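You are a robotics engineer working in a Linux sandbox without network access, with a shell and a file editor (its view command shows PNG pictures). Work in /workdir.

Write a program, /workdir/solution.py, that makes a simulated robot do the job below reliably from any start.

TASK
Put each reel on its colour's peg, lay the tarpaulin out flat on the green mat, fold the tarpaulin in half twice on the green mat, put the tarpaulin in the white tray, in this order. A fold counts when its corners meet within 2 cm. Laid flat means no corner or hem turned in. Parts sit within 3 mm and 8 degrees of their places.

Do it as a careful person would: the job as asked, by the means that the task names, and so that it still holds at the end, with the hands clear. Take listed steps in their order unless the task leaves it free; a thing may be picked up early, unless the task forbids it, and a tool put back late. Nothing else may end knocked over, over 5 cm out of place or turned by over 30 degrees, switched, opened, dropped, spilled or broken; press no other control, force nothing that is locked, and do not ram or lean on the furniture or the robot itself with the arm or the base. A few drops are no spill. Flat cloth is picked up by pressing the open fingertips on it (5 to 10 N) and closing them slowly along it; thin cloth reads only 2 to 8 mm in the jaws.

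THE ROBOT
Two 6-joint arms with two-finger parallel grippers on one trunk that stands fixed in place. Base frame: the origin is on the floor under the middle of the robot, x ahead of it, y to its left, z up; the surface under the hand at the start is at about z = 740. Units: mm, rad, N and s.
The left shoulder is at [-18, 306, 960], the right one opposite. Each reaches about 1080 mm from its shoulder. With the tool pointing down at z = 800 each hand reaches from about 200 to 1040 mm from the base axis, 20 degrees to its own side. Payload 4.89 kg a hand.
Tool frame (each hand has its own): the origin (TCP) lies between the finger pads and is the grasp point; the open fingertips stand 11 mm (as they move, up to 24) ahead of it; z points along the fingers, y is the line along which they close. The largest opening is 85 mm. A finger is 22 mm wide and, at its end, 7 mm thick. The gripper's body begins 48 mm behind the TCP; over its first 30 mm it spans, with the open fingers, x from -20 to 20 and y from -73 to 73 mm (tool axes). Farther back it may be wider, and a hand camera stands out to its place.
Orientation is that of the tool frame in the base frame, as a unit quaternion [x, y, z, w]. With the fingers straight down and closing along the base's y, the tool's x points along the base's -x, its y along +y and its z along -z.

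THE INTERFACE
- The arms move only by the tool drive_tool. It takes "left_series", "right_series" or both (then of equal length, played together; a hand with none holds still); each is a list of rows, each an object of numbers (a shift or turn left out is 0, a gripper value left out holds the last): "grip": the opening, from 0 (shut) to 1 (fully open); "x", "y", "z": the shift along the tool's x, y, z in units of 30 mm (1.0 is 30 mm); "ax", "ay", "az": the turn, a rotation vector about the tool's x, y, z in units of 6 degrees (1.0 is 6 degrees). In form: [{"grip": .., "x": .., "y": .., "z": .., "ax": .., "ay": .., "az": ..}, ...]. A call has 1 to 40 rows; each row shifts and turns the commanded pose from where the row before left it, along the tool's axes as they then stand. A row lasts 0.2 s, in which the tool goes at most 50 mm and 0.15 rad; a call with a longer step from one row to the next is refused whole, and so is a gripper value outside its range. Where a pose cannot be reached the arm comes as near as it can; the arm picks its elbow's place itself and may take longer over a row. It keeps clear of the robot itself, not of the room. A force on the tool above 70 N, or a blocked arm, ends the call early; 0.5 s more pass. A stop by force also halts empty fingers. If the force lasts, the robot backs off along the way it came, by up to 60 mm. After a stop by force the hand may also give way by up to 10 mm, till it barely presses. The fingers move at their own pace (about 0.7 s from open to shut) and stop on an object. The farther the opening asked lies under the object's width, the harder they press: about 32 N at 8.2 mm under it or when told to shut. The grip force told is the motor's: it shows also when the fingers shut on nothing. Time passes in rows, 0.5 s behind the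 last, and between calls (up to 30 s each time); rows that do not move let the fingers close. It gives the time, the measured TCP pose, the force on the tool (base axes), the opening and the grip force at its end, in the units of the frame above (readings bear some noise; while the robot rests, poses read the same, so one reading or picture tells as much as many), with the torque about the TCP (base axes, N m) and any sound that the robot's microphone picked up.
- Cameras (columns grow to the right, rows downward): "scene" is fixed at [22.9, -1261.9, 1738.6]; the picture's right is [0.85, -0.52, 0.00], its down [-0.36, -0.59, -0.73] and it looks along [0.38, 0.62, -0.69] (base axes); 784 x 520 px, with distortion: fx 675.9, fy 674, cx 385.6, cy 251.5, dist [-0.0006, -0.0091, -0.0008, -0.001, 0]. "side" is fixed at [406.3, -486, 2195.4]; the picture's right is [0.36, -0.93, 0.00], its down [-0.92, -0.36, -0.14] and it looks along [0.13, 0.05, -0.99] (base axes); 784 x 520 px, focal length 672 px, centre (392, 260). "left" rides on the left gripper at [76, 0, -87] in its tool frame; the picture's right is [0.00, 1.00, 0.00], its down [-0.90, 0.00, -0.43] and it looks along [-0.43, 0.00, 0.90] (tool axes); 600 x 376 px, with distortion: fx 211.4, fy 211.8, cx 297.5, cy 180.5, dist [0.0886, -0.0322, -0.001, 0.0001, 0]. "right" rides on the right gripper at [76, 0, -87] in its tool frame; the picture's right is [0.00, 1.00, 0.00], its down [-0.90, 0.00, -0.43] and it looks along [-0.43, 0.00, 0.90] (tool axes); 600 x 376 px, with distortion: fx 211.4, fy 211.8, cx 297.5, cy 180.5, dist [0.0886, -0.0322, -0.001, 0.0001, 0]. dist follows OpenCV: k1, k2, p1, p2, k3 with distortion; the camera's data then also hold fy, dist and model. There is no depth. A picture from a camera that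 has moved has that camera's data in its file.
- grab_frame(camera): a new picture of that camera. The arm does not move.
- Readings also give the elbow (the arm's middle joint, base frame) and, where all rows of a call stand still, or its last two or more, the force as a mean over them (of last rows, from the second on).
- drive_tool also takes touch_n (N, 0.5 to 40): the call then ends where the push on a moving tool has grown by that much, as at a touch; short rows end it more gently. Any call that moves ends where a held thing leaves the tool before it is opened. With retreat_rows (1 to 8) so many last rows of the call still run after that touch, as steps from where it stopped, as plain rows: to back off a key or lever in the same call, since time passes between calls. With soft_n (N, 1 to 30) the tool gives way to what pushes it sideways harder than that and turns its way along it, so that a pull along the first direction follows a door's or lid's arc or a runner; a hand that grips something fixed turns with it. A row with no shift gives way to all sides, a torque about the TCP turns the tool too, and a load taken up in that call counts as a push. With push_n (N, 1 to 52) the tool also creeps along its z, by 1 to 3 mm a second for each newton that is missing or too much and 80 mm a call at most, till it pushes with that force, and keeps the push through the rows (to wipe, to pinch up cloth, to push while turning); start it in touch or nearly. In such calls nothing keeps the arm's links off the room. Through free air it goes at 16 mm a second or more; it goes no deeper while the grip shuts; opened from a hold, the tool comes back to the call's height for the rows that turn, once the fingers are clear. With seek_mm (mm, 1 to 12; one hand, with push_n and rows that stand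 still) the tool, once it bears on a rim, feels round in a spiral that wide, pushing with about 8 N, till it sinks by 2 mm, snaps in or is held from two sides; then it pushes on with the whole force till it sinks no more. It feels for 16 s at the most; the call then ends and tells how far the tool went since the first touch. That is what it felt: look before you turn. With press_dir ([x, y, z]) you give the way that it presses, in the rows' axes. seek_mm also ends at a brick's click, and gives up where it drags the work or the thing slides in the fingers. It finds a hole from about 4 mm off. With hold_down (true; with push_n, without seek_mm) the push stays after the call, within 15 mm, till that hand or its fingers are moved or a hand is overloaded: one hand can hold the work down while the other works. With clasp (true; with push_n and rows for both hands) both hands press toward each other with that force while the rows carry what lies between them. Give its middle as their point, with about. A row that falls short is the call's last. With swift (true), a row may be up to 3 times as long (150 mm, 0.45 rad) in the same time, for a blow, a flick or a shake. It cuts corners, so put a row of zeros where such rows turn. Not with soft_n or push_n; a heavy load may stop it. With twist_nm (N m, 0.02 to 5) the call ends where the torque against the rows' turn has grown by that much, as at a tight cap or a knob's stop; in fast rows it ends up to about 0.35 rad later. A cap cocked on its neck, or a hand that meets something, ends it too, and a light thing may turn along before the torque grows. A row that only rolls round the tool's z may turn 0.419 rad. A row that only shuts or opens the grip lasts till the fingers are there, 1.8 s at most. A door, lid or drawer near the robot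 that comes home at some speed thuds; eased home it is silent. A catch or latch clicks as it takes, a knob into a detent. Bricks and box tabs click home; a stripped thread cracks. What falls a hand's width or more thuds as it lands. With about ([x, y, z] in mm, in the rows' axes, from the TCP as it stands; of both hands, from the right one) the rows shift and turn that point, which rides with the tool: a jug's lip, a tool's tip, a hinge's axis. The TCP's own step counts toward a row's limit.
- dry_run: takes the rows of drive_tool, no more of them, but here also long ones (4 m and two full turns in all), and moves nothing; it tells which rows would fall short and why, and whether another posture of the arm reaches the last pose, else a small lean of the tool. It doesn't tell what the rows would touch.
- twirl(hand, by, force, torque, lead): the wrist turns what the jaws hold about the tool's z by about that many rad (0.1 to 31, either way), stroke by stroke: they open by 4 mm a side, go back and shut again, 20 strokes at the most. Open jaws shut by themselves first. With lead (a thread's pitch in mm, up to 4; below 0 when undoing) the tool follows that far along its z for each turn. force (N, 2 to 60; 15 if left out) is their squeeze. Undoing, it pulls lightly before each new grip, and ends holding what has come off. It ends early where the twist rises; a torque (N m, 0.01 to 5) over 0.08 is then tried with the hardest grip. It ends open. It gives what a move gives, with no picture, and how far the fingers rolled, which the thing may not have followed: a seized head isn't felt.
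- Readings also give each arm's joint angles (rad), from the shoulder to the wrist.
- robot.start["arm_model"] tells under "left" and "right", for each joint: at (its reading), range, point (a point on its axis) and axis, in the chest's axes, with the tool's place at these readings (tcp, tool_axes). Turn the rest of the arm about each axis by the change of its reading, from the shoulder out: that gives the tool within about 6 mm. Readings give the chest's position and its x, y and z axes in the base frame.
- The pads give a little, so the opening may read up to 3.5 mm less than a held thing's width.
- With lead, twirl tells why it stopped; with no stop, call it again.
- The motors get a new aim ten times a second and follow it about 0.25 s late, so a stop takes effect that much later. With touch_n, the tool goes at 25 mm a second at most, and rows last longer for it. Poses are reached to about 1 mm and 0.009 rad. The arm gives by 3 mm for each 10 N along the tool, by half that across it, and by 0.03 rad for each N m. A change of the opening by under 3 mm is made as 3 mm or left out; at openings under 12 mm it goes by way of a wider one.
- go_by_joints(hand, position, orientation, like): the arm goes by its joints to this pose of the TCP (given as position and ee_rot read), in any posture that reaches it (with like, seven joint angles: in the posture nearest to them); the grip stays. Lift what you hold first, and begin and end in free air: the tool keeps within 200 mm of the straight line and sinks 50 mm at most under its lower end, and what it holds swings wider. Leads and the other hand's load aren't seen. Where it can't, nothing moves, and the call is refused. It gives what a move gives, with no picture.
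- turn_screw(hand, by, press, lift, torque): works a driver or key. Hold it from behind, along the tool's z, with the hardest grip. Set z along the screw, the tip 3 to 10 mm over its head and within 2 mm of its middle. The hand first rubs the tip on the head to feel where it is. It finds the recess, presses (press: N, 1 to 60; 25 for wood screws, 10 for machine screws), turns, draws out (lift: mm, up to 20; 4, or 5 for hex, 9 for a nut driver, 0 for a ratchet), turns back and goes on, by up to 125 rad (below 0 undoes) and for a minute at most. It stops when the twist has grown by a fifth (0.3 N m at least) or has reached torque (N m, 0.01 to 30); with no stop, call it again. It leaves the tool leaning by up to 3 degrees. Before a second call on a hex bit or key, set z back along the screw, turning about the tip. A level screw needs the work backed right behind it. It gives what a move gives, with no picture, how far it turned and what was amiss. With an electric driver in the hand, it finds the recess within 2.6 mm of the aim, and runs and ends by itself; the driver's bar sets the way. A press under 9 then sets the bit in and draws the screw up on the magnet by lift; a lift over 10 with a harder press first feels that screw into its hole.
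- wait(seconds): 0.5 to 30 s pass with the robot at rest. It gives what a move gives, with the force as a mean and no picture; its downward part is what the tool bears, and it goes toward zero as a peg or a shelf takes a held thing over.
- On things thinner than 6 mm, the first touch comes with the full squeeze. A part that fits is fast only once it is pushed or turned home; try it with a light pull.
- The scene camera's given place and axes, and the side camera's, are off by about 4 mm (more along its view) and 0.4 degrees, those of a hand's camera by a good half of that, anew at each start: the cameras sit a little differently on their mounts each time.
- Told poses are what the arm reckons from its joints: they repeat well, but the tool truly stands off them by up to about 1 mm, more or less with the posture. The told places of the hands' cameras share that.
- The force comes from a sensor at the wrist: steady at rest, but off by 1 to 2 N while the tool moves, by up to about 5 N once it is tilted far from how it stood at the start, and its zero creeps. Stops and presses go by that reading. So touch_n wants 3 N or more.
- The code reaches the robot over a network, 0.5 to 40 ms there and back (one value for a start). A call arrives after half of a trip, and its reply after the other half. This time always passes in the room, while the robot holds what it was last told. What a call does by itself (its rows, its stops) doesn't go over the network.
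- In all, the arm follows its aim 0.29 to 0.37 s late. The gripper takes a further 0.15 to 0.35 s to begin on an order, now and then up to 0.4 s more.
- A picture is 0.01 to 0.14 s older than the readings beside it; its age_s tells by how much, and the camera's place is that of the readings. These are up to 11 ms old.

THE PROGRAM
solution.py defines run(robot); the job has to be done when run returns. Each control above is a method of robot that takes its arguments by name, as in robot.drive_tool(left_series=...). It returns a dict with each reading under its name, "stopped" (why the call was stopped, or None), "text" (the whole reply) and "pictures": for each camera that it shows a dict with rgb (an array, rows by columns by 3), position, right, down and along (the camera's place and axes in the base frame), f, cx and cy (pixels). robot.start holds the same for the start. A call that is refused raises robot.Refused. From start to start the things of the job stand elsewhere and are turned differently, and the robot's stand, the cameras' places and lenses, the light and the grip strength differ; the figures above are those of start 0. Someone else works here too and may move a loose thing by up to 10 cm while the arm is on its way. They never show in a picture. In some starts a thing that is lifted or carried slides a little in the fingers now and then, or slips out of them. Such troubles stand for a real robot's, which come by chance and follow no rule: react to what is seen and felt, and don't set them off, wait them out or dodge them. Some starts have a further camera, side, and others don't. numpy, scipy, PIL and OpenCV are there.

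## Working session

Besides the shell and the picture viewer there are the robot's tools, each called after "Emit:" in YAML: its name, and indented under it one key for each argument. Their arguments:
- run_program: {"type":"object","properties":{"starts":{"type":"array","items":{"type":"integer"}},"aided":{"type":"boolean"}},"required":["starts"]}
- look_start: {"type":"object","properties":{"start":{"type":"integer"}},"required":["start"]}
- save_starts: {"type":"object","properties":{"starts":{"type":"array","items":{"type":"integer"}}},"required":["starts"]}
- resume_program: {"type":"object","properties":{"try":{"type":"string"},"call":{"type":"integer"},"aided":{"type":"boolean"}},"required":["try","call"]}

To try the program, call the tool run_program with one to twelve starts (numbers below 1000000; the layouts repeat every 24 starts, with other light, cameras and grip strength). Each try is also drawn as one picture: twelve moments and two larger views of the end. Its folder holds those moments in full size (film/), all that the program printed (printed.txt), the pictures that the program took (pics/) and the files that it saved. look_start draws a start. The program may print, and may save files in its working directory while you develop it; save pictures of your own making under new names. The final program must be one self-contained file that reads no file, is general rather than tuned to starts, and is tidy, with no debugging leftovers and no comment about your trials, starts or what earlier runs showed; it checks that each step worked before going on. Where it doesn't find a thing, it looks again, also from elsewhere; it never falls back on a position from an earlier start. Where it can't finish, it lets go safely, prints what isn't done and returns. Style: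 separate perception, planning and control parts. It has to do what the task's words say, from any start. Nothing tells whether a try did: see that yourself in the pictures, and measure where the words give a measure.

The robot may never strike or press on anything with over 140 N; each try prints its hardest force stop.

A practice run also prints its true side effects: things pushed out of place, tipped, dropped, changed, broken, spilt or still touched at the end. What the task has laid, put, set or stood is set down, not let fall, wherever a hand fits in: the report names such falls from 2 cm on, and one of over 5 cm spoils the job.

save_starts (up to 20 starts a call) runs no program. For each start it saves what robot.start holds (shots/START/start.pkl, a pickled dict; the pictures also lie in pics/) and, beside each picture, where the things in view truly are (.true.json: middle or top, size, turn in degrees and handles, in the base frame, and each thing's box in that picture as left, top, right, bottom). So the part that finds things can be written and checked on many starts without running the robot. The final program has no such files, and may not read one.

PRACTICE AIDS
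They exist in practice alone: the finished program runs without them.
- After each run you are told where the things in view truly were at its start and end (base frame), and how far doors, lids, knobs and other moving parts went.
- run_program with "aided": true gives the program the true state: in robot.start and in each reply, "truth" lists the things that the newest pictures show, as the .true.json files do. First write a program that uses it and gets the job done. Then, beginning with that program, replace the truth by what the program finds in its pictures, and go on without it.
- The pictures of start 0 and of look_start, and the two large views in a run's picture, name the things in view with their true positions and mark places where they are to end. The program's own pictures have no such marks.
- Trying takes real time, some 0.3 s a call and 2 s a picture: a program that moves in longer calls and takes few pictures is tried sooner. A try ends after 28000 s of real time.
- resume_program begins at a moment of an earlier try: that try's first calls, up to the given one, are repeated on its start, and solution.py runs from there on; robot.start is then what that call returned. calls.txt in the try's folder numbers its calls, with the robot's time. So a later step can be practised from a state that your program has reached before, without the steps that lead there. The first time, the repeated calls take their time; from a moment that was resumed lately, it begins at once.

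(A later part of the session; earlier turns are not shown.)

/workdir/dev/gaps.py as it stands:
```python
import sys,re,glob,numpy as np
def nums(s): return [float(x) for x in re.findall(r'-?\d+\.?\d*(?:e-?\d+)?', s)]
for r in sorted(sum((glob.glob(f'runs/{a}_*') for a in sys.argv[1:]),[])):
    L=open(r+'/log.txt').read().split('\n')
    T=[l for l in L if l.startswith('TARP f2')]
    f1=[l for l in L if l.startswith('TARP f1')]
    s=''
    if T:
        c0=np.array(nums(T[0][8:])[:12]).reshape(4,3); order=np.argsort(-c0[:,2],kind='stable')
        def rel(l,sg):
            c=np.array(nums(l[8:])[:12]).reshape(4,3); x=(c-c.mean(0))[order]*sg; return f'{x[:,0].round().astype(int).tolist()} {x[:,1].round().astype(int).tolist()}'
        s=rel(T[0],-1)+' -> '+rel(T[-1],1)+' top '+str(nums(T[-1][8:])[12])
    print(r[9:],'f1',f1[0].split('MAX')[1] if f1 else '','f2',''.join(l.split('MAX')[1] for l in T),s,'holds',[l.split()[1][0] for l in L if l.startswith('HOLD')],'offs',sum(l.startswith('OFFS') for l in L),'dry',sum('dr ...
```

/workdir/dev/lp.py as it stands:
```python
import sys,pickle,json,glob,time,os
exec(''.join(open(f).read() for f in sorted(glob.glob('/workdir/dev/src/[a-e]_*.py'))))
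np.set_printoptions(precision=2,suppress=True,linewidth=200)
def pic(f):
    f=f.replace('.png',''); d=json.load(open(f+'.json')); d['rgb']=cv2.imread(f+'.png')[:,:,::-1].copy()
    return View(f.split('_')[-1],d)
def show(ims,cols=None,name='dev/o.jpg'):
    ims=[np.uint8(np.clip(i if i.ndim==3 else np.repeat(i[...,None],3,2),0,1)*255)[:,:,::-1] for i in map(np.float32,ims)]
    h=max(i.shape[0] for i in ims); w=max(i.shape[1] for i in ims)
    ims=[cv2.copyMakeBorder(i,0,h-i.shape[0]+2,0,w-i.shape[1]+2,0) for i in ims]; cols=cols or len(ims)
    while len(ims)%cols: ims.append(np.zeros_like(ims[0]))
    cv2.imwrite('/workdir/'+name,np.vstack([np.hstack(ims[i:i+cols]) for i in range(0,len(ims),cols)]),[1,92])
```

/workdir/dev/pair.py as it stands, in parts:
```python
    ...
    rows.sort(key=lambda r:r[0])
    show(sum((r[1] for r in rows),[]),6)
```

Emit:
run_program:
  starts: [961,962,963,964,966,967,968,969]
  aided: true

```text
start 961: the program ran to its end; ended at 335 s after 179 calls; force stops 0; side effects: none; picture: runs/066_start961/film.png
truly, at the start (base frame, mm): red strap reel middle [747.0, 151.0, 755.0], turned 56.0 degrees; yellow strap reel middle [865.0, 43.0, 755.0], turned 118.0 degrees; green strap reel middle [790.0, 273.0, 755.0], turned -120.0 degrees; black strap reel middle [780.0, 67.0, 755.0], turned -90.0 degrees; tarpaulin middle [736.0, 522.0, 741.0], its own corners [[909.0, 647.0, 710.0], [563.0, 647.0, 757.0], [560.0, 387.0, 742.0], [919.0, 401.0, 743.0]], 98% lying open; green mat top [760.0, 190.0, 742.0], turned -90.0 degrees; white tray top [803.0, -145.0, 745.0], turned -90.0 degrees; white tray middle [765.0, -145.0, 758.0], turned -90.0 degrees; spare servo middle [682.0, -305.0, 750.0], turned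 -82.0 degrees; bearing packet middle [790.0, -305.0, 749.0], turned -96.0 degrees; spares box left front ear middle [675.0, -387.0, 741.0], turned to -0.0 degrees (shut 90.0, open 0.0); spares box left side middle [764.0, -387.0, 741.0], turned to -0.0 degrees (shut 90.0, open 0.0)
truly, at the end (base frame, mm): red strap reel middle [641.0, -72.0, 758.0], turned 56.0 degrees; yellow strap reel middle [640.0, -120.0, 758.0], turned 118.0 degrees; green strap reel middle [640.0, -170.0, 758.0], turned -136.0 degrees; black strap reel middle [641.0, -219.0, 758.0], turned -90.0 degrees; tarpaulin middle [799.0, -146.0, 752.0], its own corners [[741.0, -58.0, 749.0], [740.0, -64.0, 748.0], [736.0, -69.0, 747.0], [747.0, -71.0, 746.0]], 24% lying open; green mat top [760.0, 190.0, 742.0], turned -90.0 degrees; white tray top [803.0, -145.0, 745.0], turned -90.0 degrees; spare servo middle [682.0, -305.0, 750.0], turned -82.0 degrees; spares box left front ear middle [675.0, -387.0, 741.0], turned to -0.0 degrees (shut 90.0, open 0.0); spares box inner wall middle [616.0, -500.0, 741.0], turned to -0.0 degrees (shut 90.0, open 0.0); spares box wall top middle [645.0, -500.0, 741.0], turned to -0.0 degrees (shut 90.0, open 0.0); spares box front wall middle [675.0, -500.0, 741.0], turned to -0.0 degrees (shut 90.0, open 0.0); spares box left side middle [764.0, -387.0, 741.0], turned to -0.0 degrees (shut 90.0, open 0.0); bearing packet middle [790.0, -305.0, 749.0], turned -96.0 degrees
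truly, parts that move: spares box left front ear turns from 90 (shut) to 0 (open) degrees: -0 at the start, -0 to -0 on the way, -0 at the end; spares box left side turns from 90 (shut) to 0 (open) degrees: -0 at the start, -0 to -0 on the way, -0 at the end; spares box inner wall turns from 90 (shut) to 0 (open) degrees: -0 at the start, -0 to -0 on the way, -0 at the end; spares box wall top turns from 90 (shut) to 0 (open) degrees: -0 at the start, -0 to -0 on the way, -0 at the end; spares box front wall turns from 90 (shut) to 0 (open) degrees: -0 at the start, -0 to -0 on the way, -0 at the end; spares box left back ear turns from 90 (shut) to 0 (open) degrees: 0 at the start, 0 to 0 on the way, 0 at the end; spares box left lid wing turns from 90 (shut) to 0 (open) degrees: 0 at the start, 0 to 0 on the way, 0 at the end; spares box right front ear turns from 90 (shut) to 0 (open) degrees: -0 at the start, -0 to -0 on the way, -0 at the end
The green reel: stopped in row 18 (left hand): the held thing left the tool; the commanded pose is now the measured one.
Done.

start 962: the program ran to its end; ended at 306 s after 166 calls; force stops 0; side effects: none; picture: runs/066_start962/film.png
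truly, at the start (base frame, mm): red strap reel middle [742.0, 225.0, 755.0], turned -7.0 degrees; yellow strap reel middle [786.0, 170.0, 755.0], turned -126.0 degrees; green strap reel middle [670.0, 137.0, 755.0], turned -120.0 degrees; black strap reel middle [819.0, 83.0, 755.0], turned 10.0 degrees; tarpaulin middle [671.0, 569.0, 741.0], its own corners [[862.0, 699.0, 742.0], [511.0, 699.0, 743.0], [483.0, 449.0, 741.0], [843.0, 431.0, 743.0]], 100% lying open; green mat top [710.0, 240.0, 742.0], turned -90.0 degrees; white tray top [753.0, -95.0, 745.0], turned -90.0 degrees; white tray middle [715.0, -95.0, 758.0], turned -90.0 degrees; spare servo middle [632.0, -255.0, 750.0], turned -82.0 degrees; bearing packet middle [740.0, -255.0, 749.0], turned -96.0 degrees; spares box left front ear middle [625.0, -337.0, 741.0], turned to -0.0 degrees (shut 90.0, open 0.0); spares box left side middle [714.0, -337.0, 741.0], turned to -0.0 degrees (shut 90.0, open 0.0); spares box left back ear middle [802.0, -337.0, 741.0], turned to 0.0 degrees (shut 90.0, open 0.0); spares box left lid wing middle [892.0, -347.0, 741.0], turned to 0.0 degrees (shut 90.0, open 0.0)
truly, at the end (base frame, mm): red strap reel middle [590.0, -22.0, 758.0], turned -8.0 degrees; yellow strap reel middle [590.0, -71.0, 758.0], turned -126.0 degrees; green strap reel middle [589.0, -120.0, 758.0], turned -120.0 degrees; black strap reel middle [589.0, -168.0, 758.0], turned 10.0 degrees; tarpaulin middle [752.0, -97.0, 751.0], its own corners [[698.0, -3.0, 751.0], [697.0, -10.0, 750.0], [690.0, -16.0, 747.0], [696.0, -20.0, 746.0]], 24% lying open; green mat top [710.0, 240.0, 742.0], turned -90.0 degrees; white tray top [753.0, -95.0, 745.0], turned -90.0 degrees; spare servo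 middle [632.0, -255.0, 750.0], turned -82.0 degrees; spares box left front ear middle [625.0, -337.0, 741.0], turned to -0.0 degrees (shut 90.0, open 0.0); spares box inner wall middle [566.0, -450.0, 741.0], turned to -0.0 degrees (shut 90.0, open 0.0); spares box wall top middle [595.0, -450.0, 741.0], turned to -0.0 degrees (shut 90.0, open 0.0); spares box front wall middle [625.0, -450.0, 741.0], turned to -0.0 degrees (shut 90.0, open 0.0); spares box left side middle [714.0, -337.0, 741.0], turned to -0.0 degrees (shut 90.0, open 0.0); bearing packet middle [740.0, -255.0, 749.0], turned -96.0 degrees; white tray middle [715.0, -95.0, 758.0], turned -90.0 degrees; spares box middle [714.0, -450.0, 741.0], turned -90.0 degrees
truly, parts that move: spares box left front ear turns from 90 (shut) to 0 (open) degrees: -0 at the start, -0 to -0 on the way, -0 at the end; spares box left side turns from 90 (shut) to 0 (open) degrees: -0 at the start, -0 to -0 on the way, -0 at the end; spares box left back ear turns from 90 (shut) to 0 (open) degrees: 0 at the start, 0 to 0 on the way, 0 at the end; spares box left lid wing turns from 90 (shut) to 0 (open) degrees: 0 at the start, 0 to 0 on the way, 0 at the end; spares box inner wall turns from 90 (shut) to 0 (open) degrees: -0 at the start, -0 to -0 on the way, -0 at the end; spares box wall top turns from 90 (shut) to 0 (open) degrees: -0 at the start, -0 to -0 on the way, -0 at the end; spares box front wall turns from 90 (shut) to 0 (open) degrees: -0 at the start, -0 to -0 on the way, -0 at the end; spares box back wall turns from 90 (shut) to 0 (open) degrees: -0 at the start, -0 to -0 on the way, -0 at the end
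Done.

start 963: the program ran to its end; ended at 327 s after 176 calls; force stops 0; side effects: none; picture: runs/066_start963/film.png
truly, at the start (base frame, mm): red strap reel middle [677.0, 112.0, 755.0], turned 63.0 degrees; yellow strap reel middle [624.0, 169.0, 755.0], turned -133.0 degrees; green strap reel middle [589.0, 241.0, 755.0], turned 76.0 degrees; black strap reel middle [775.0, 118.0, 755.0], turned 178.0 degrees; tarpaulin middle [674.0, 570.0, 742.0], its own corners [[857.0, 699.0, 756.0], [510.0, 698.0, 743.0], [493.0, 439.0, 742.0], [854.0, 442.0, 744.0]], 100% lying open; green mat top [710.0, 240.0, 742.0], turned -90.0 degrees; white tray top [753.0, -95.0, 745.0], turned -90.0 degrees; white tray middle [715.0, -95.0, 758.0], turned -90.0 degrees; spare servo middle [633.0, -254.0, 750.0], turned -82.0 degrees; bearing packet middle [740.0, -255.0, 749.0], turned -96.0 degrees
truly, at the end (base frame, mm): red strap reel middle [590.0, -22.0, 758.0], turned 75.0 degrees; yellow strap reel middle [590.0, -71.0, 758.0], turned -133.0 degrees; green strap reel middle [590.0, -120.0, 758.0], turned 76.0 degrees; black strap reel middle [590.0, -169.0, 758.0], turned 169.0 degrees; tarpaulin middle [756.0, -99.0, 749.0], its own corners [[693.0, -3.0, 749.0], [693.0, -10.0, 748.0], [685.0, -23.0, 748.0], [696.0, -24.0, 746.0]], 27% lying open; green mat top [710.0, 240.0, 742.0], turned -90.0 degrees; white tray top [753.0, -95.0, 745.0], turned -90.0 degrees; spare servo middle [633.0, -254.0, 750.0], turned -82.0 degrees; spares box left front ear middle [625.0, -337.0, 741.0], turned to -0.0 degrees (shut 90.0, open 0.0); spares box inner wall middle [566.0, -450.0, 741.0], turned to -0.0 degrees (shut 90.0, open 0.0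); spares box wall top middle [595.0, -450.0, 741.0], turned to -0.0 degrees (shut 90.0, open 0.0); spares box front wall middle [625.0, -450.0, 741.0], turned to -0.0 degrees (shut 90.0, open 0.0); spares box left side middle [714.0, -337.0, 741.0], turned to -0.0 degrees (shut 90.0, open 0.0); bearing packet middle [740.0, -255.0, 749.0], turned -96.0 degrees; white tray middle [715.0, -95.0, 758.0], turned -90.0 degrees
truly, parts that move: spares box left front ear turns from 90 (shut) to 0 (open) degrees: -0 at the start, -0 to -0 on the way, -0 at the end; spares box inner wall turns from 90 (shut) to 0 (open) degrees: -0 at the start, -0 to -0 on the way, -0 at the end; spares box left side turns from 90 (shut) to 0 (open) degrees: -0 at the start, -0 to -0 on the way, -0 at the end; spares box wall top turns from 90 (shut) to 0 (open) degrees: -0 at the start, -0 to -0 on the way, -0 at the end; spares box front wall turns from 90 (shut) to 0 (open) degrees: -0 at the start, -0 to -0 on the way, -0 at the end; spares box left back ear turns from 90 (shut) to 0 (open) degrees: 0 at the start, 0 to 0 on the way, 0 at the end; spares box left lid wing turns from 90 (shut) to 0 (open) degrees: 0 at the start, 0 to 0 on the way, 0 at the end; spares box right front ear turns from 90 (shut) to 0 (open) degrees: -0 at the start, -0 to -0 on the way, -0 at the end
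The red reel: stopped in row 6 (left hand): the held thing left the tool; the commanded pose is now the measured one.
Done.

start 964: the program ran to its end; ended at 350 s after 188 calls; force stops 0; side effects: none; picture: runs/066_start964/film.png
truly, at the start (base frame, mm): red strap reel middle [800.0, 205.0, 755.0], turned 14.0 degrees; yellow strap reel middle [726.0, 212.0, 755.0], turned -153.0 degrees; green strap reel middle [841.0, 105.0, 755.0], turned 78.0 degrees; black strap reel middle [631.0, 281.0, 755.0], turned 128.0 degrees; tarpaulin middle [714.0, 602.0, 741.0], its own corners [[901.0, 741.0, 738.0], [541.0, 741.0, 739.0], [532.0, 471.0, 744.0], [893.0, 472.0, 743.0]], 100% lying open; green mat top [710.0, 290.0, 742.0], turned -90.0 degrees; white tray top [753.0, -45.0, 745.0], turned -90.0 degrees; white tray middle [715.0, -45.0, 758.0], turned -90.0 degrees; spare servo middle [632.0, -205.0, 750.0], turned -82.0 degrees; bearing packet middle [740.0, -205.0, 749.0], turned -96.0 degrees; spares box left front ear middle [625.0, -287.0, 741.0], turned to -0.0 degrees (shut 90.0, open 0.0); spares box left side middle [714.0, -287.0, 741.0], turned to -0.0 degrees (shut 90.0, open 0.0)
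truly, at the end (base frame, mm): red strap reel middle [591.0, 28.0, 758.0], turned 14.0 degrees; yellow strap reel middle [590.0, -21.0, 758.0], turned 177.0 degrees; green strap reel middle [590.0, -70.0, 758.0], turned 78.0 degrees; black strap reel middle [591.0, -119.0, 758.0], turned 129.0 degrees; tarpaulin middle [748.0, -46.0, 753.0], its own corners [[691.0, 42.0, 750.0], [690.0, 33.0, 750.0], [686.0, 31.0, 746.0], [702.0, 32.0, 748.0]], 23% lying open; green mat top [710.0, 290.0, 742.0], turned -90.0 degrees; white tray top [753.0, -45.0, 745.0], turned -90.0 degrees; spare servo middle [632.0, -205.0, 750.0], turned -82.0 degrees; spares box left front ear middle [625.0, -287.0, 741.0], turned to -0.0 degrees (shut 90.0, open 0.0); spares box inner wall middle [566.0, -400.0, 741.0], turned to -0.0 degrees (shut 90.0, open 0.0); spares box wall top middle [595.0, -400.0, 741.0], turned to -0.0 degrees (shut 90.0, open 0.0); spares box front wall middle [625.0, -400.0, 741.0], turned to -0.0 degrees (shut 90.0, open 0.0); spares box left side middle [714.0, -287.0, 741.0], turned to -0.0 degrees (shut 90.0, open 0.0); bearing packet middle [740.0, -205.0, 749.0], turned -96.0 degrees; spares box middle [714.0, -400.0, 741.0], turned -90.0 degrees
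truly, parts that move: spares box left front ear turns from 90 (shut) to 0 (open) degrees: -0 at the start, -0 to -0 on the way, -0 at the end; spares box left side turns from 90 (shut) to 0 (open) degrees: -0 at the start, -0 to -0 on the way, -0 at the end; spares box inner wall turns from 90 (shut) to 0 (open) degrees: -0 at the start, -0 to -0 on the way, -0 at the end; spares box wall top turns from 90 (shut) to 0 (open) degrees: -0 at the start, -0 to -0 on the way, -0 at the end; spares box front wall turns from 90 (shut) to 0 (open) degrees: -0 at the start, -0 to -0 on the way, -0 at the end; spares box left back ear turns from 90 (shut) to 0 (open) degrees: 0 at the start, 0 to 0 on the way, 0 at the end; spares box left lid wing turns from 90 (shut) to 0 (open) degrees: 0 at the start, 0 to 0 on the way, 0 at the end; spares box right front ear turns from 90 (shut) to 0 (open) degrees: -0 at the start, -0 to -0 on the way, -0 at the end
The red reel: stopped in row 12 (left hand): the held thing left the tool; the commanded pose is now the measured one.
The red reel: the fingers missed it.
Done.

start 966: the program ran to its end; ended at 307 s after 166 calls; force stops 0; side effects: none; picture: runs/066_start966/film.png
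truly, at the start (base frame, mm): red strap reel middle [785.0, 91.0, 755.0], turned -55.0 degrees; yellow strap reel middle [732.0, 235.0, 755.0], turned -132.0 degrees; green strap reel middle [707.0, 154.0, 755.0], turned -127.0 degrees; black strap reel middle [874.0, 143.0, 755.0], turned -52.0 degrees; tarpaulin middle [765.0, 554.0, 741.0], its own corners [[952.0, 693.0, 736.0], [592.0, 693.0, 737.0], [583.0, 423.0, 744.0], [944.0, 424.0, 743.0]], 100% lying open; green mat top [760.0, 240.0, 742.0], turned -90.0 degrees; white tray top [803.0, -95.0, 745.0], turned -90.0 degrees; white tray middle [765.0, -95.0, 758.0], turned -90.0 degrees; spare servo middle [682.0, -255.0, 750.0], turned -82.0 degrees
truly, at the end (base frame, mm): red strap reel middle [640.0, -22.0, 758.0], turned -43.0 degrees; yellow strap reel middle [640.0, -71.0, 758.0], turned -132.0 degrees; green strap reel middle [640.0, -120.0, 758.0], turned -127.0 degrees; black strap reel middle [640.0, -169.0, 758.0], turned -52.0 degrees; tarpaulin middle [794.0, -99.0, 752.0], its own corners [[734.0, -7.0, 748.0], [733.0, -15.0, 747.0], [730.0, -18.0, 746.0], [740.0, -22.0, 746.0]], 25% lying open; green mat top [760.0, 240.0, 742.0], turned -90.0 degrees; white tray top [803.0, -95.0, 745.0], turned -90.0 degrees; spare servo middle [682.0, -255.0, 750.0], turned -82.0 degrees; spares box left front ear middle [675.0, -337.0, 741.0], turned to -0.0 degrees (shut 90.0, open 0.0); spares box inner wall middle [616.0, -450.0, 741.0], turned to -0.0 degrees (shut 90.0, open 0.0); spares box wall top middle [645.0, -450.0, 741.0], turned to -0.0 degrees (shut 90.0, open 0.0); spares box front wall middle [675.0, -450.0, 741.0], turned to -0.0 degrees (shut 90.0, open 0.0); spares box left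 side middle [764.0, -337.0, 741.0], turned to -0.0 degrees (shut 90.0, open 0.0)
truly, parts that move: spares box left front ear turns from 90 (shut) to 0 (open) degrees: -0 at the start, -0 to -0 on the way, -0 at the end; spares box left side turns from 90 (shut) to 0 (open) degrees: -0 at the start, -0 to -0 on the way, -0 at the end; spares box inner wall turns from 90 (shut) to 0 (open) degrees: -0 at the start, -0 to -0 on the way, -0 at the end; spares box wall top turns from 90 (shut) to 0 (open) degrees: -0 at the start, -0 to -0 on the way, -0 at the end; spares box front wall turns from 90 (shut) to 0 (open) degrees: -0 at the start, -0 to -0 on the way, -0 at the end; spares box left back ear turns from 90 (shut) to 0 (open) degrees: 0 at the start, 0 to 0 on the way, 0 at the end; spares box left lid wing turns from 90 (shut) to 0 (open) degrees: 0 at the start, 0 to 0 on the way, 0 at the end; spares box back wall turns from 90 (shut) to 0 (open) degrees: -0 at the start, -0 to -0 on the way, -0 at the end
Done.

start 967: the program ran to its end; ended at 327 s after 169 calls; force stops 0; side effects: none; picture: runs/066_start967/film.png
truly, at the start (base frame, mm): red strap reel middle [814.0, 46.0, 755.0], turned 126.0 degrees; yellow strap reel middle [698.0, 188.0, 755.0], turned 93.0 degrees; green strap reel middle [709.0, 120.0, 755.0], turned 126.0 degrees; black strap reel middle [641.0, 100.0, 755.0], turned -12.0 degrees; tarpaulin middle [796.0, 516.0, 741.0], its own corners [[959.0, 640.0, 723.0], [620.0, 648.0, 740.0], [621.0, 378.0, 744.0], [980.0, 396.0, 741.0]], 100% lying open; green mat top [760.0, 190.0, 742.0], turned -90.0 degrees; white tray top [803.0, -145.0, 745.0], turned -90.0 degrees; white tray middle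 [765.0, -145.0, 758.0], turned -90.0 degrees; spare servo middle [682.0, -305.0, 750.0], turned -82.0 degrees; bearing packet middle [790.0, -305.0, 749.0], turned -96.0 degrees; spares box left front ear middle [675.0, -387.0, 741.0], turned to -0.0 degrees (shut 90.0, open 0.0); spares box left side middle [764.0, -387.0, 741.0], turned to -0.0 degrees (shut 90.0, open 0.0)
truly, at the end (base frame, mm): red strap reel middle [641.0, -73.0, 758.0], turned 126.0 degrees; yellow strap reel middle [641.0, -122.0, 758.0], turned 94.0 degrees; green strap reel middle [641.0, -171.0, 758.0], turned 126.0 degrees; black strap reel middle [641.0, -220.0, 758.0], turned 17.0 degrees; tarpaulin middle [805.0, -155.0, 750.0], its own corners [[742.0, -61.0, 748.0], [740.0, -68.0, 748.0], [733.0, -80.0, 748.0], [737.0, -83.0, 746.0]], 26% lying open; green mat top [760.0, 190.0, 742.0], turned -90.0 degrees; white tray top [803.0, -145.0, 745.0], turned -90.0 degrees; spares box inner wall middle [616.0, -500.0, 741.0], turned to -0.0 degrees (shut 90.0, open 0.0); spare servo middle [682.0, -305.0, 750.0], turned -82.0 degrees; spares box left front ear middle [675.0, -387.0, 741.0], turned to -0.0 degrees (shut 90.0, open 0.0); spares box wall top middle [645.0, -500.0, 741.0], turned to -0.0 degrees (shut 90.0, open 0.0); spares box front wall middle [675.0, -500.0, 741.0], turned to -0.0 degrees (shut 90.0, open 0.0); spares box left side middle [764.0, -387.0, 741.0], turned to -0.0 degrees (shut 90.0, open 0.0); bearing packet middle [790.0, -305.0, 749.0], turned -96.0 degrees; spares box right front ear middle [675.0, -613.0, 741.0], turned to -0.0 degrees (shut 90.0, open 0.0); spares box middle [764.0, -500.0, 741.0], turned -90.0 degrees
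truly, parts that move: spares box left front ear turns from 90 (shut) to 0 (open) degrees: -0 at the start, -0 to -0 on the way, -0 at the end; spares box left side turns from 90 (shut) to 0 (open) degrees: -0 at the start, -0 to -0 on the way, -0 at the end; spares box inner wall turns from 90 (shut) to 0 (open) degrees: -0 at the start, -0 to -0 on the way, -0 at the end; spares box wall top turns from 90 (shut) to 0 (open) degrees: -0 at the start, -0 to -0 on the way, -0 at the end; spares box front wall turns from 90 (shut) to 0 (open) degrees: -0 at the start, -0 to -0 on the way, -0 at the end; spares box left back ear turns from 90 (shut) to 0 (open) degrees: 0 at the start, 0 to 0 on the way, 0 at the end; spares box left lid wing turns from 90 (shut) to 0 (open) degrees: 0 at the start, 0 to 0 on the way, 0 at the end; spares box back wall turns from 90 (shut) to 0 (open) degrees: -0 at the start, -0 to -0 on the way, -0 at the end
Done.

start 968: the program ran to its end; ended at 314 s after 167 calls; force stops 0; side effects: none; picture: runs/066_start968/film.png
truly, at the start (base frame, mm): red strap reel middle [565.0, 49.0, 755.0], turned -35.0 degrees; yellow strap reel middle [624.0, 29.0, 755.0], turned 26.0 degrees; green strap reel middle [508.0, 63.0, 755.0], turned -41.0 degrees; black strap reel middle [523.0, 128.0, 755.0], turned -4.0 degrees; tarpaulin middle [512.0, 473.0, 741.0], its own corners [[688.0, 595.0, 727.0], [359.0, 597.0, 713.0], [326.0, 350.0, 738.0], [687.0, 341.0, 744.0]], 98% lying open; green mat top [560.0, 140.0, 742.0], turned -90.0 degrees; white tray top [603.0, -195.0, 745.0], turned -90.0 degrees; white tray middle [565.0, -195.0, 758.0], turned -90.0 degrees; bearing packet middle [590.0, -355.0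, 749.0], turned -96.0 degrees; spare servo middle [482.0, -355.0, 750.0], turned -82.0 degrees; spares box left side middle [564.0, -437.0, 741.0], turned to -0.0 degrees (shut 90.0, open 0.0); spares box left front ear middle [475.0, -437.0, 741.0], turned to -0.0 degrees (shut 90.0, open 0.0); spares box left back ear middle [652.0, -437.0, 741.0], turned to 0.0 degrees (shut 90.0, open 0.0)
truly, at the end (base frame, mm): red strap reel middle [439.0, -122.0, 758.0], turned -36.0 degrees; yellow strap reel middle [440.0, -172.0, 758.0], turned -18.0 degrees; green strap reel middle [439.0, -220.0, 758.0], turned -36.0 degrees; black strap reel middle [440.0, -270.0, 758.0], turned -49.0 degrees; tarpaulin middle [597.0, -195.0, 751.0], its own corners [[538.0, -104.0, 751.0], [539.0, -111.0, 749.0], [538.0, -109.0, 747.0], [543.0, -111.0, 746.0]], 25% lying open; green mat top [560.0, 140.0, 742.0], turned -90.0 degrees; white tray top [603.0, -195.0, 745.0], turned -90.0 degrees; spares box left front ear middle [475.0, -437.0, 741.0], turned to -0.0 degrees (shut 90.0, open 0.0); spares box front wall middle [475.0, -550.0, 741.0], turned to -0.0 degrees (shut 90.0, open 0.0); spare servo middle [482.0, -355.0, 750.0], turned -82.0 degrees; spares box wall top middle [445.0, -550.0, 741.0], turned to -0.0 degrees (shut 90.0, open 0.0); spares box inner wall middle [416.0, -550.0, 741.0], turned to -0.0 degrees (shut 90.0, open 0.0); spares box left side middle [564.0, -437.0, 741.0], turned to -0.0 degrees (shut 90.0, open 0.0); spares box middle [564.0, -550.0, 741.0], turned -90.0 degrees; bearing packet middle [590.0, -355.0, 749.0], turned -96.0 degrees; spares box left back ear middle [652.0, -437.0, 741.0], turned to 0.0 degrees (shut 90.0, open 0.0)
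truly, parts that move: spares box left side turns from 90 (shut) to 0 (open) degrees: -0 at the start, -0 to -0 on the way, -0 at the end; spares box left front ear turns from 90 (shut) to 0 (open) degrees: -0 at the start, -0 to -0 on the way, -0 at the end; spares box left back ear turns from 90 (shut) to 0 (open) degrees: 0 at the start, 0 to 0 on the way, 0 at the end; spares box inner wall turns from 90 (shut) to 0 (open) degrees: -0 at the start, -0 to -0 on the way, -0 at the end; spares box wall top turns from 90 (shut) to 0 (open) degrees: -0 at the start, -0 to -0 on the way, -0 at the end; spares box front wall turns from 90 (shut) to 0 (open) degrees: -0 at the start, -0 to -0 on the way, -0 at the end; spares box left lid wing turns from 90 (shut) to 0 (open) degrees: 0 at the start, 0 to 0 on the way, 0 at the end; spares box right front ear turns from 90 (shut) to 0 (open) degrees: -0 at the start, -0 to -0 on the way, -0 at the end
Done.

start 969: the program ran to its end; ended at 448 s after 242 calls; force stops 0; side effects: none; picture: runs/066_start969/film.png
truly, at the start (base frame, mm): red strap reel middle [661.0, 23.0, 755.0], turned -153.0 degrees; yellow strap reel middle [770.0, 134.0, 755.0], turned 167.0 degrees; green strap reel middle [615.0, 103.0, 755.0], turned 127.0 degrees; black strap reel middle [768.0, -3.0, 755.0], turned 47.0 degrees; tarpaulin middle [662.0, 459.0, 741.0], its own corners [[853.0, 591.0, 736.0], [494.0, 596.0, 734.0], [476.0, 336.0, 740.0], [836.0, 325.0, 743.0]], 100% lying open; green mat top [710.0, 140.0, 742.0], turned -90.0 degrees; white tray top [753.0, -195.0, 745.0], turned -90.0 degrees; white tray middle [715.0, -195.0, 758.0], turned -90.0 degrees; spare servo middle [632.0,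 -355.0, 750.0], turned -82.0 degrees
truly, at the end (base frame, mm): red strap reel middle [589.0, -122.0, 758.0], turned -153.0 degrees; yellow strap reel middle [589.0, -171.0, 758.0], turned 167.0 degrees; green strap reel middle [590.0, -219.0, 758.0], turned 104.0 degrees; black strap reel middle [590.0, -269.0, 758.0], turned 47.0 degrees; tarpaulin middle [752.0, -193.0, 752.0], its own corners [[691.0, -104.0, 761.0], [692.0, -111.0, 759.0], [692.0, -109.0, 757.0], [700.0, -113.0, 756.0]], 26% lying open; green mat top [710.0, 140.0, 742.0], turned -90.0 degrees; white tray top [753.0, -195.0, 745.0], turned -90.0 degrees; spare servo middle [632.0, -355.0, 750.0], turned -82.0 degrees; spares box left front ear middle [625.0, -437.0, 741.0], turned to -0.0 degrees (shut 90.0, open 0.0); spares box inner wall middle [566.0, -550.0, 741.0], turned to -0.0 degrees (shut 90.0, open 0.0); spares box wall top middle [595.0, -550.0, 741.0], turned to -0.0 degrees (shut 90.0, open 0.0); spares box front wall middle [625.0, -550.0, 741.0], turned to -0.0 degrees (shut 90.0, open 0.0); spares box left side middle [714.0, -437.0, 741.0], turned to -0.0 degrees (shut 90.0, open 0.0); bearing packet middle [740.0, -355.0, 749.0], turned -96.0 degrees; white tray middle [715.0, -195.0, 758.0], turned -90.0 degrees; spares box middle [714.0, -550.0, 741.0], turned -90.0 degrees
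truly, parts that move: spares box left front ear turns from 90 (shut) to 0 (open) degrees: -0 at the start, -0 to -0 on the way, -0 at the end; spares box left side turns from 90 (shut) to 0 (open) degrees: -0 at the start, -0 to -0 on the way, -0 at the end; spares box inner wall turns from 90 (shut) to 0 (open) degrees: -0 at the start, -0 to -0 on the way, -0 at the end; spares box wall top turns from 90 (shut) to 0 (open) degrees: -0 at the start, -0 to -0 on the way, -0 at the end; spares box front wall turns from 90 (shut) to 0 (open) degrees: -0 at the start, -0 to -0 on the way, -0 at the end; spares box left back ear turns from 90 (shut) to 0 (open) degrees: 0 at the start, 0 to 0 on the way, 0 at the end; spares box left lid wing turns from 90 (shut) to 0 (open) degrees: 0 at the start, 0 to 0 on the way, 0 at the end; spares box right front ear turns from 90 (shut) to 0 (open) degrees: -0 at the start, -0 to -0 on the way, -0 at the end
The green reel: stopped in row 4 (left hand): the held thing left the tool; the commanded pose is now the measured one.
The green reel: stopped in row 10 (left hand): the held thing left the tool; the commanded pose is now the measured one.
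The green reel: the fingers missed it.
The green reel: the fingers missed it.
Done.
```

```bash
cd /workdir && python3 dev/gaps.py 066 | cut -c1-150; sed -i 's/show(sum((r\[1\] for r in rows),\[\]),6)/show(sum((r[1] for r in rows),[]),int(os.environ.get("N",6)))/' dev/pair.py; N=4 python3 dev/pair.py 066
```

```text
start961 f1  8.6 f2  13.6 11.6 14.4 14.6 [0, 0, -4, 4] [6, 1, -2, -6] -> [0, -1, -5, 6] [8, 2, -4, -6] top 772.0 holds ['T', 'T'] offs 2 dry 4 ['Done.
start962 f1  12.3 f2  17.3 16.3 17.1 17.8 [2, 2, -4, 0] [8, 2, -2, -8] -> [3, 2, -5, 1] [9, 2, -4, -8] top 772.0 holds ['T', 'T'] offs 2 dry 4 ['Done.
start963 f1  11.4 f2  20.0 20.0 21.8 21.6 [-1, 1, -5, 4] [10, 5, -5, -9] -> [1, 1, -7, 4] [12, 5, -8, -9] top 763.0 holds ['T', 'T'] offs 1 dry 4 ['Do
start964 f1  10.5 f2  11.9 11.9 13.1 16.2 [0, 1, -4, 4] [6, 0, 0, -4] -> [-1, -2, -6, 10] [8, -2, -4, -2] top 768.0 holds ['T', 'T'] offs 2 dry 4 ['Do
start966 f1  8.8 f2  14.7 14.9 16.3 16.3 [1, 1, -4, 3] [8, 1, -2, -6] -> [0, -1, -4, 6] [8, 0, -2, -6] top 766.0 holds ['T', 'T'] offs 2 dry 4 ['Done.
start967 f1  8.3 f2  19.3 18.3 19.7 22.6 [1, 1, -4, 3] [10, 4, -5, -9] -> [4, 2, -5, -1] [12, 5, -7, -10] top 766.0 holds ['T', 'T'] offs 2 dry 4 ['Do
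start968 f1  10.6 f2  11.2 11.2 12.0 9.9 [-3, 0, -3, 5] [4, -2, 0, -2] -> [-2, 0, -2, 4] [5, -2, 0, -2] top 764.0 holds ['T', 'T'] offs 1 dry 4 ['Done
start969 f1  11.9 f2  11.2 10.5 12.4 13.7 [-1, 0, -3, 5] [5, -2, 0, -3] -> [-3, -2, -2, 6] [5, -2, 0, -4] top 765.0 holds ['T', 'T'] offs 1 dry 4 ['Do
```

View /workdir/dev/o.jpg

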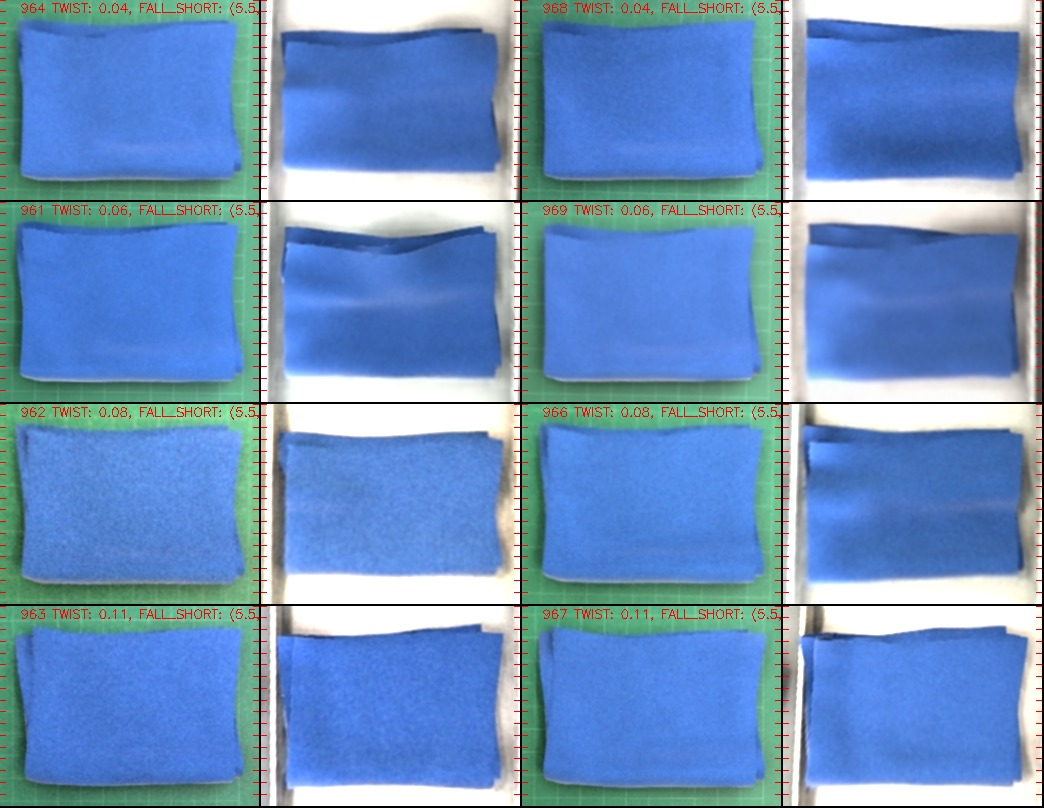

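```bash
cd /workdir && grep -H "^HOLD" runs/06[56]_*/log.txt | sed 's/runs.//;s/_start/ /;s/.log.txt//;s/array//g' | awk 'NR%2==0' | cut -c1-140; grep -n "LAYER_READING =" dev/src/*.py; sed -n '/def holds_cloth/,/^    def [a-g]/p' dev/src/d_control.py | head -8;  grep -H "^OFFS" runs/066_*/log.txt | sed 's/runs.066_start//;s/.log.txt//' | cut -c1-110
```

```text
065 961:HOLD True {'left': ([69.7, -0. ,  1. ]), 'right': ([-69.7,  -0. ,  -1. ])} open [4.3, 4.1]
065 962:HOLD True {'left': ([70.3, -0. ,  1. ]), 'right': ([-70.3,  -0. ,  -1. ])} open [4.9, 4.6]
065 963:HOLD True {'left': ([68.9, -0. ,  1. ]), 'right': ([-68.9,  -0. ,  -1. ])} open [5.1, 3.8]
065 964:HOLD True {'left': ([70.9, -0. ,  1. ]), 'right': ([-70.9,  -0. ,  -1. ])} open [4.8, 4.3]
065 965:HOLD True {'left': ([66.5, -0.2,  1. ]), 'right': ([-66.5,   0.1,  -1. ])} open [5.0, 4.7]
065 966:HOLD True {'left': ([69.2, -0. ,  1. ]), 'right': ([-69.2,  -0. ,  -1. ])} open [4.4, 3.9]
065 967:HOLD True {'left': ([64.7, -0. ,  1. ]), 'right': ([-64.7,   0. ,  -1. ])} open [4.8, 4.0]
065 968:HOLD True {'left': ([67.6, -0. ,  1. ]), 'right': ([-67.6,  -0. ,  -1. ])} open [4.7, 3.9]
065 969:HOLD True {'left': ([70.1, -0. ,  1. ]), 'right': ([-70.1,  -0. ,  -1. ])} open [4.4, 3.9]
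065 970:HOLD True {'left': ([68.1, -0. ,  1. ]), 'right': ([-68.1,  -0. ,  -1. ])} open [5.0, 4.0]
065 973:HOLD True {'left': ([68.6, -0. ,  1. ]), 'right': ([-68.6,  -0. ,  -1. ])} open [4.8, 4.3]
065 975:HOLD True {'left': ([68.4, -0. ,  1. ]), 'right': ([-68.4,  -0. ,  -1. ])} open [4.4, 4.8]
066 961:HOLD True {'left': ([67.3, -0. ,  1. ]), 'right': ([-67.3,  -0. ,  -1. ])} open [4.1, 4.1]
066 962:HOLD True {'left': ([70.3, -0. ,  1. ]), 'right': ([-70.3,  -0. ,  -1. ])} open [4.6, 4.6]
066 963:HOLD True {'left': ([67.9, -0. ,  1. ]), 'right': ([-67.9,  -0. ,  -1. ])} open [4.5, 4.8]
066 964:HOLD True {'left': ([69.3, -0. ,  1. ]), 'right': ([-69.3,  -0. ,  -1. ])} open [4.1, 4.3]
066 966:HOLD True {'left': ([68.3, -0. ,  1. ]), 'right': ([-68.3,  -0. ,  -1. ])} open [4.4, 4.7]
066 967:HOLD True {'left': ([60.6, -0. ,  1. ]), 'right': ([-60.6,   0. ,  -1. ])} open [4.4, 4.4]
066 968:HOLD True {'left': ([67.9, -0. ,  1. ]), 'right': ([-67.9,  -0. ,  -1. ])} open [4.7, 3.9]
066 969:HOLD True {'left': ([68., -0.,  1.]), 'right': ([-68.,  -0.,  -1.])} open [4.8, 3.9]
dev/src/d_control.py:14:LAYER_READING = 0.83
    def holds_cloth(self, hands, least=1.2):
        return all(least < self.opening(hand) < 14 for hand in hands)

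    def unpinch(self, plan):
        """Spread the gathered cloth out again and let go of it."""
        rows = [{'grip': float(opening / FULL_OPENING), 'x': 0.001}
                for opening in np.linspace(0, FOLD_OPENING, 6)[1:]] + [{'x': 0.0}] * 3
        self.drive({hand: rows for hand in plan.spots}, push_n=SLIDE_FORCE)
961:OFFS -1 [-7.7  1.8] other -3.7 flap 24.1 lean -0.2
961:OFFS -1 [-1.6  1.7] other 0.1 flap 24.1 lean -0.2
962:OFFS -1 [4.7 3.6] other 3.3 flap 24.3 lean -0.2
962:OFFS -1 [1.6 2.6] other 1.3 flap 24.3 lean -0.2
963:OFFS -1 [-1.1  1.6] other -0.6 flap 23.9 lean -0.2
964:OFFS -1 [-8.7 -3.4] other -6.9 flap 23.4 lean -0.2
964:OFFS -1 [-0.5  1.4] other 2.5 flap 23.4 lean -0.2
966:OFFS -1 [-7.5 -2.9] other -4.8 flap 22.5 lean -0.2
966:OFFS -1 [1.6 1.3] other 0.6 flap 22.5 lean -0.2
967:OFFS -1 [-6.6 -2.4] other -3.6 flap 23.7 lean -0.2
967:OFFS -1 [-1.3 -1.9] other -1.4 flap 23.7 lean -0.2
968:OFFS -1 [-3.3  1.6] other -5.0 flap 23.2 lean -0.2
969:OFFS -1 [-3.6 -0.6] other -5.9 flap 22.3 lean -0.2
```

```bash
cd /workdir && ls -d runs/063* | sed 's/.*start//' | tr '\n' ' '; python3 dev/gaps.py 063 | cut -c1-150; grep -H "^OFFS\|^SHIFT" runs/063_start{960,984,1008,1019,971,1032}/log.txt 2>/dev/null| sed 's/runs.063_start//;s/.log.txt//' | cut -c1-110; python3 dev/pair.py 063
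```

```text
1019 1029 2403 960 964 975 976 977 978 979 start1019 f1  19.9 f2  16.5 16.9 16.1 13.6 [-4, -1, -5, 11] [2, -5, 4, 0] -> [-4, -1, -3, 8] [2, -5, 5, -3] top 766.0 holds ['T', 'T'] offs 1 dry 4 ['
start1029 f1  9.6 f2  10.2 10.1 9.5 16.0 [0, 2, -6, 3] [2, -4, 2, -2] -> [2, 1, -9, 7] [4, -4, -1, 0] top 769.0 holds ['T', 'T'] offs 2 dry 4 ['Done.'
start2403 f1  13.5 f2  10.7 10.7 11.2 11.2 10.5 [-2, 0, -4, 6] [3, -2, 1, -2] -> [2, 4, 0, -6] [4, -3, 0, -1] top 764.0 holds ['T', 'T'] offs 4 dry 4 
start960 f1  13.1 f2  13.0 13.0 16.5 [-4, 0, 2, 2] [0, 2, 6, -8] -> [0, -2, 8, -8] [-2, -4, 0, 4] top 763.0 holds ['T', 'T'] offs 1 dry 4 ['Done.']
start964 f1  10.5 f2  9.9 9.9 9.8 11.7 [-2, 0, -3, 6] [2, -4, 2, -1] -> [0, -1, -5, 6] [4, -4, 2, -2] top 772.0 holds ['T', 'T'] offs 5 dry 4 ['Done.'
start975 f1  9.5 f2  9.2 10.0 9.2 10.5 [0, 0, -4, 4] [1, -5, 3, 1] -> [1, 0, -6, 4] [3, -5, 2, -1] top 772.0 holds ['T', 'T'] offs 1 dry 4 ['Done.']
start976 f1  9.1 f2  11.0 10.0 11.3 13.2 12.4 [2, 3, -7, 1] [5, 0, 0, -4] -> [2, 1, -7, 5] [6, 0, -2, -3] top 765.0 holds ['T', 'T'] offs 3 dry 4 ['Do
start977 f1  9.1 f2  14.4 13.7 13.6 16.6 [-3, -3, -2, 7] [5, -1, -1, -4] -> [-2, -2, -4, 8] [7, 0, -2, -5] top 764.0 holds ['T', 'T'] offs 5 dry 4 ['D
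start978 f1  13.2 f2  13.0 12.4 12.7 12.4 [1, 3, -5, 2] [4, -6, 4, 0] -> [-1, 0, -6, 6] [4, -6, 2, 0] top 767.0 holds ['T', 'T'] offs 2 dry 4 ['Done.'
start979 f1  9.4 f2  10.7 10.3 11.0 10.4 10.6 [1, 2, -5, 3] [3, -5, 3, -2] -> [2, 0, -6, 4] [2, -5, 3, -1] top 774.0 holds ['T', 'T'] offs 2 dry 4 ['D
960:SHIFT [-8.   8.3 -0. ] [-0.7 -0.7 -0. ]
960:OFFS -1 [2.3 1.1] other -3.6 flap 23.2 lean 0.3
1019:SHIFT [17.6 -0.1  0. ] [-0.  1.  0.]
1019:OFFS -1 None other None flap 23.2 lean -0.2Traceback (most recent call last):
  File "/workdir/dev/pair.py", line 29, in <module>
    P,L=logged(d); v=re.search(r'\{.*\}',L[0])[0].replace("'",'')
                     ~~~~~~~~~~~~~~~~~~~~~~~~~^^^
TypeError: 'NoneType' object is not subscriptable
```

View /workdir/dev/o.jpg

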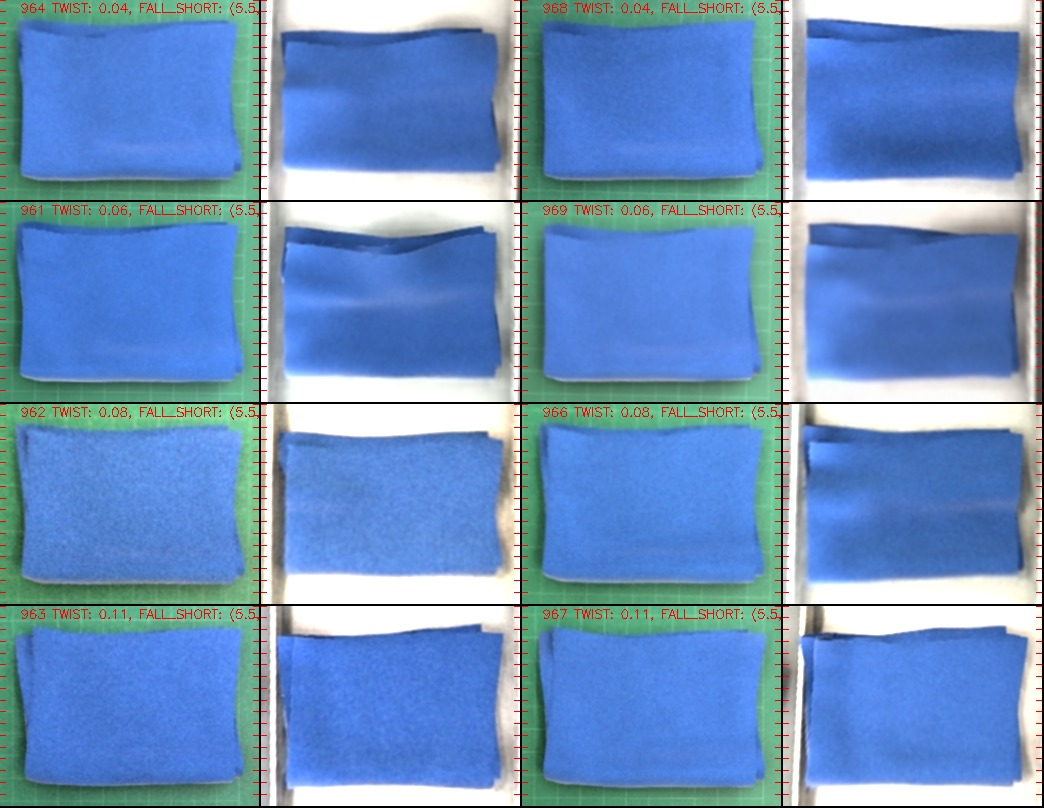

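```bash
cd /workdir && sed -i "s/v=re.search(r'\\\\{.\*\\\\}',L\[0\])\[0\]/v=re.search(r'\\\\{.*\\\\}',next(l for l in L if l.startswith('LAYOUT')))[0]/" dev/pair.py && grep -n "re.search" dev/pair.py && python3 dev/pair.py 063
```

```text
29:        P,L=logged(d); v=re.search(r'\{.*\}',next(l for l in L if l.startswith('LAYOUT')))[0].replace("'",'')
```

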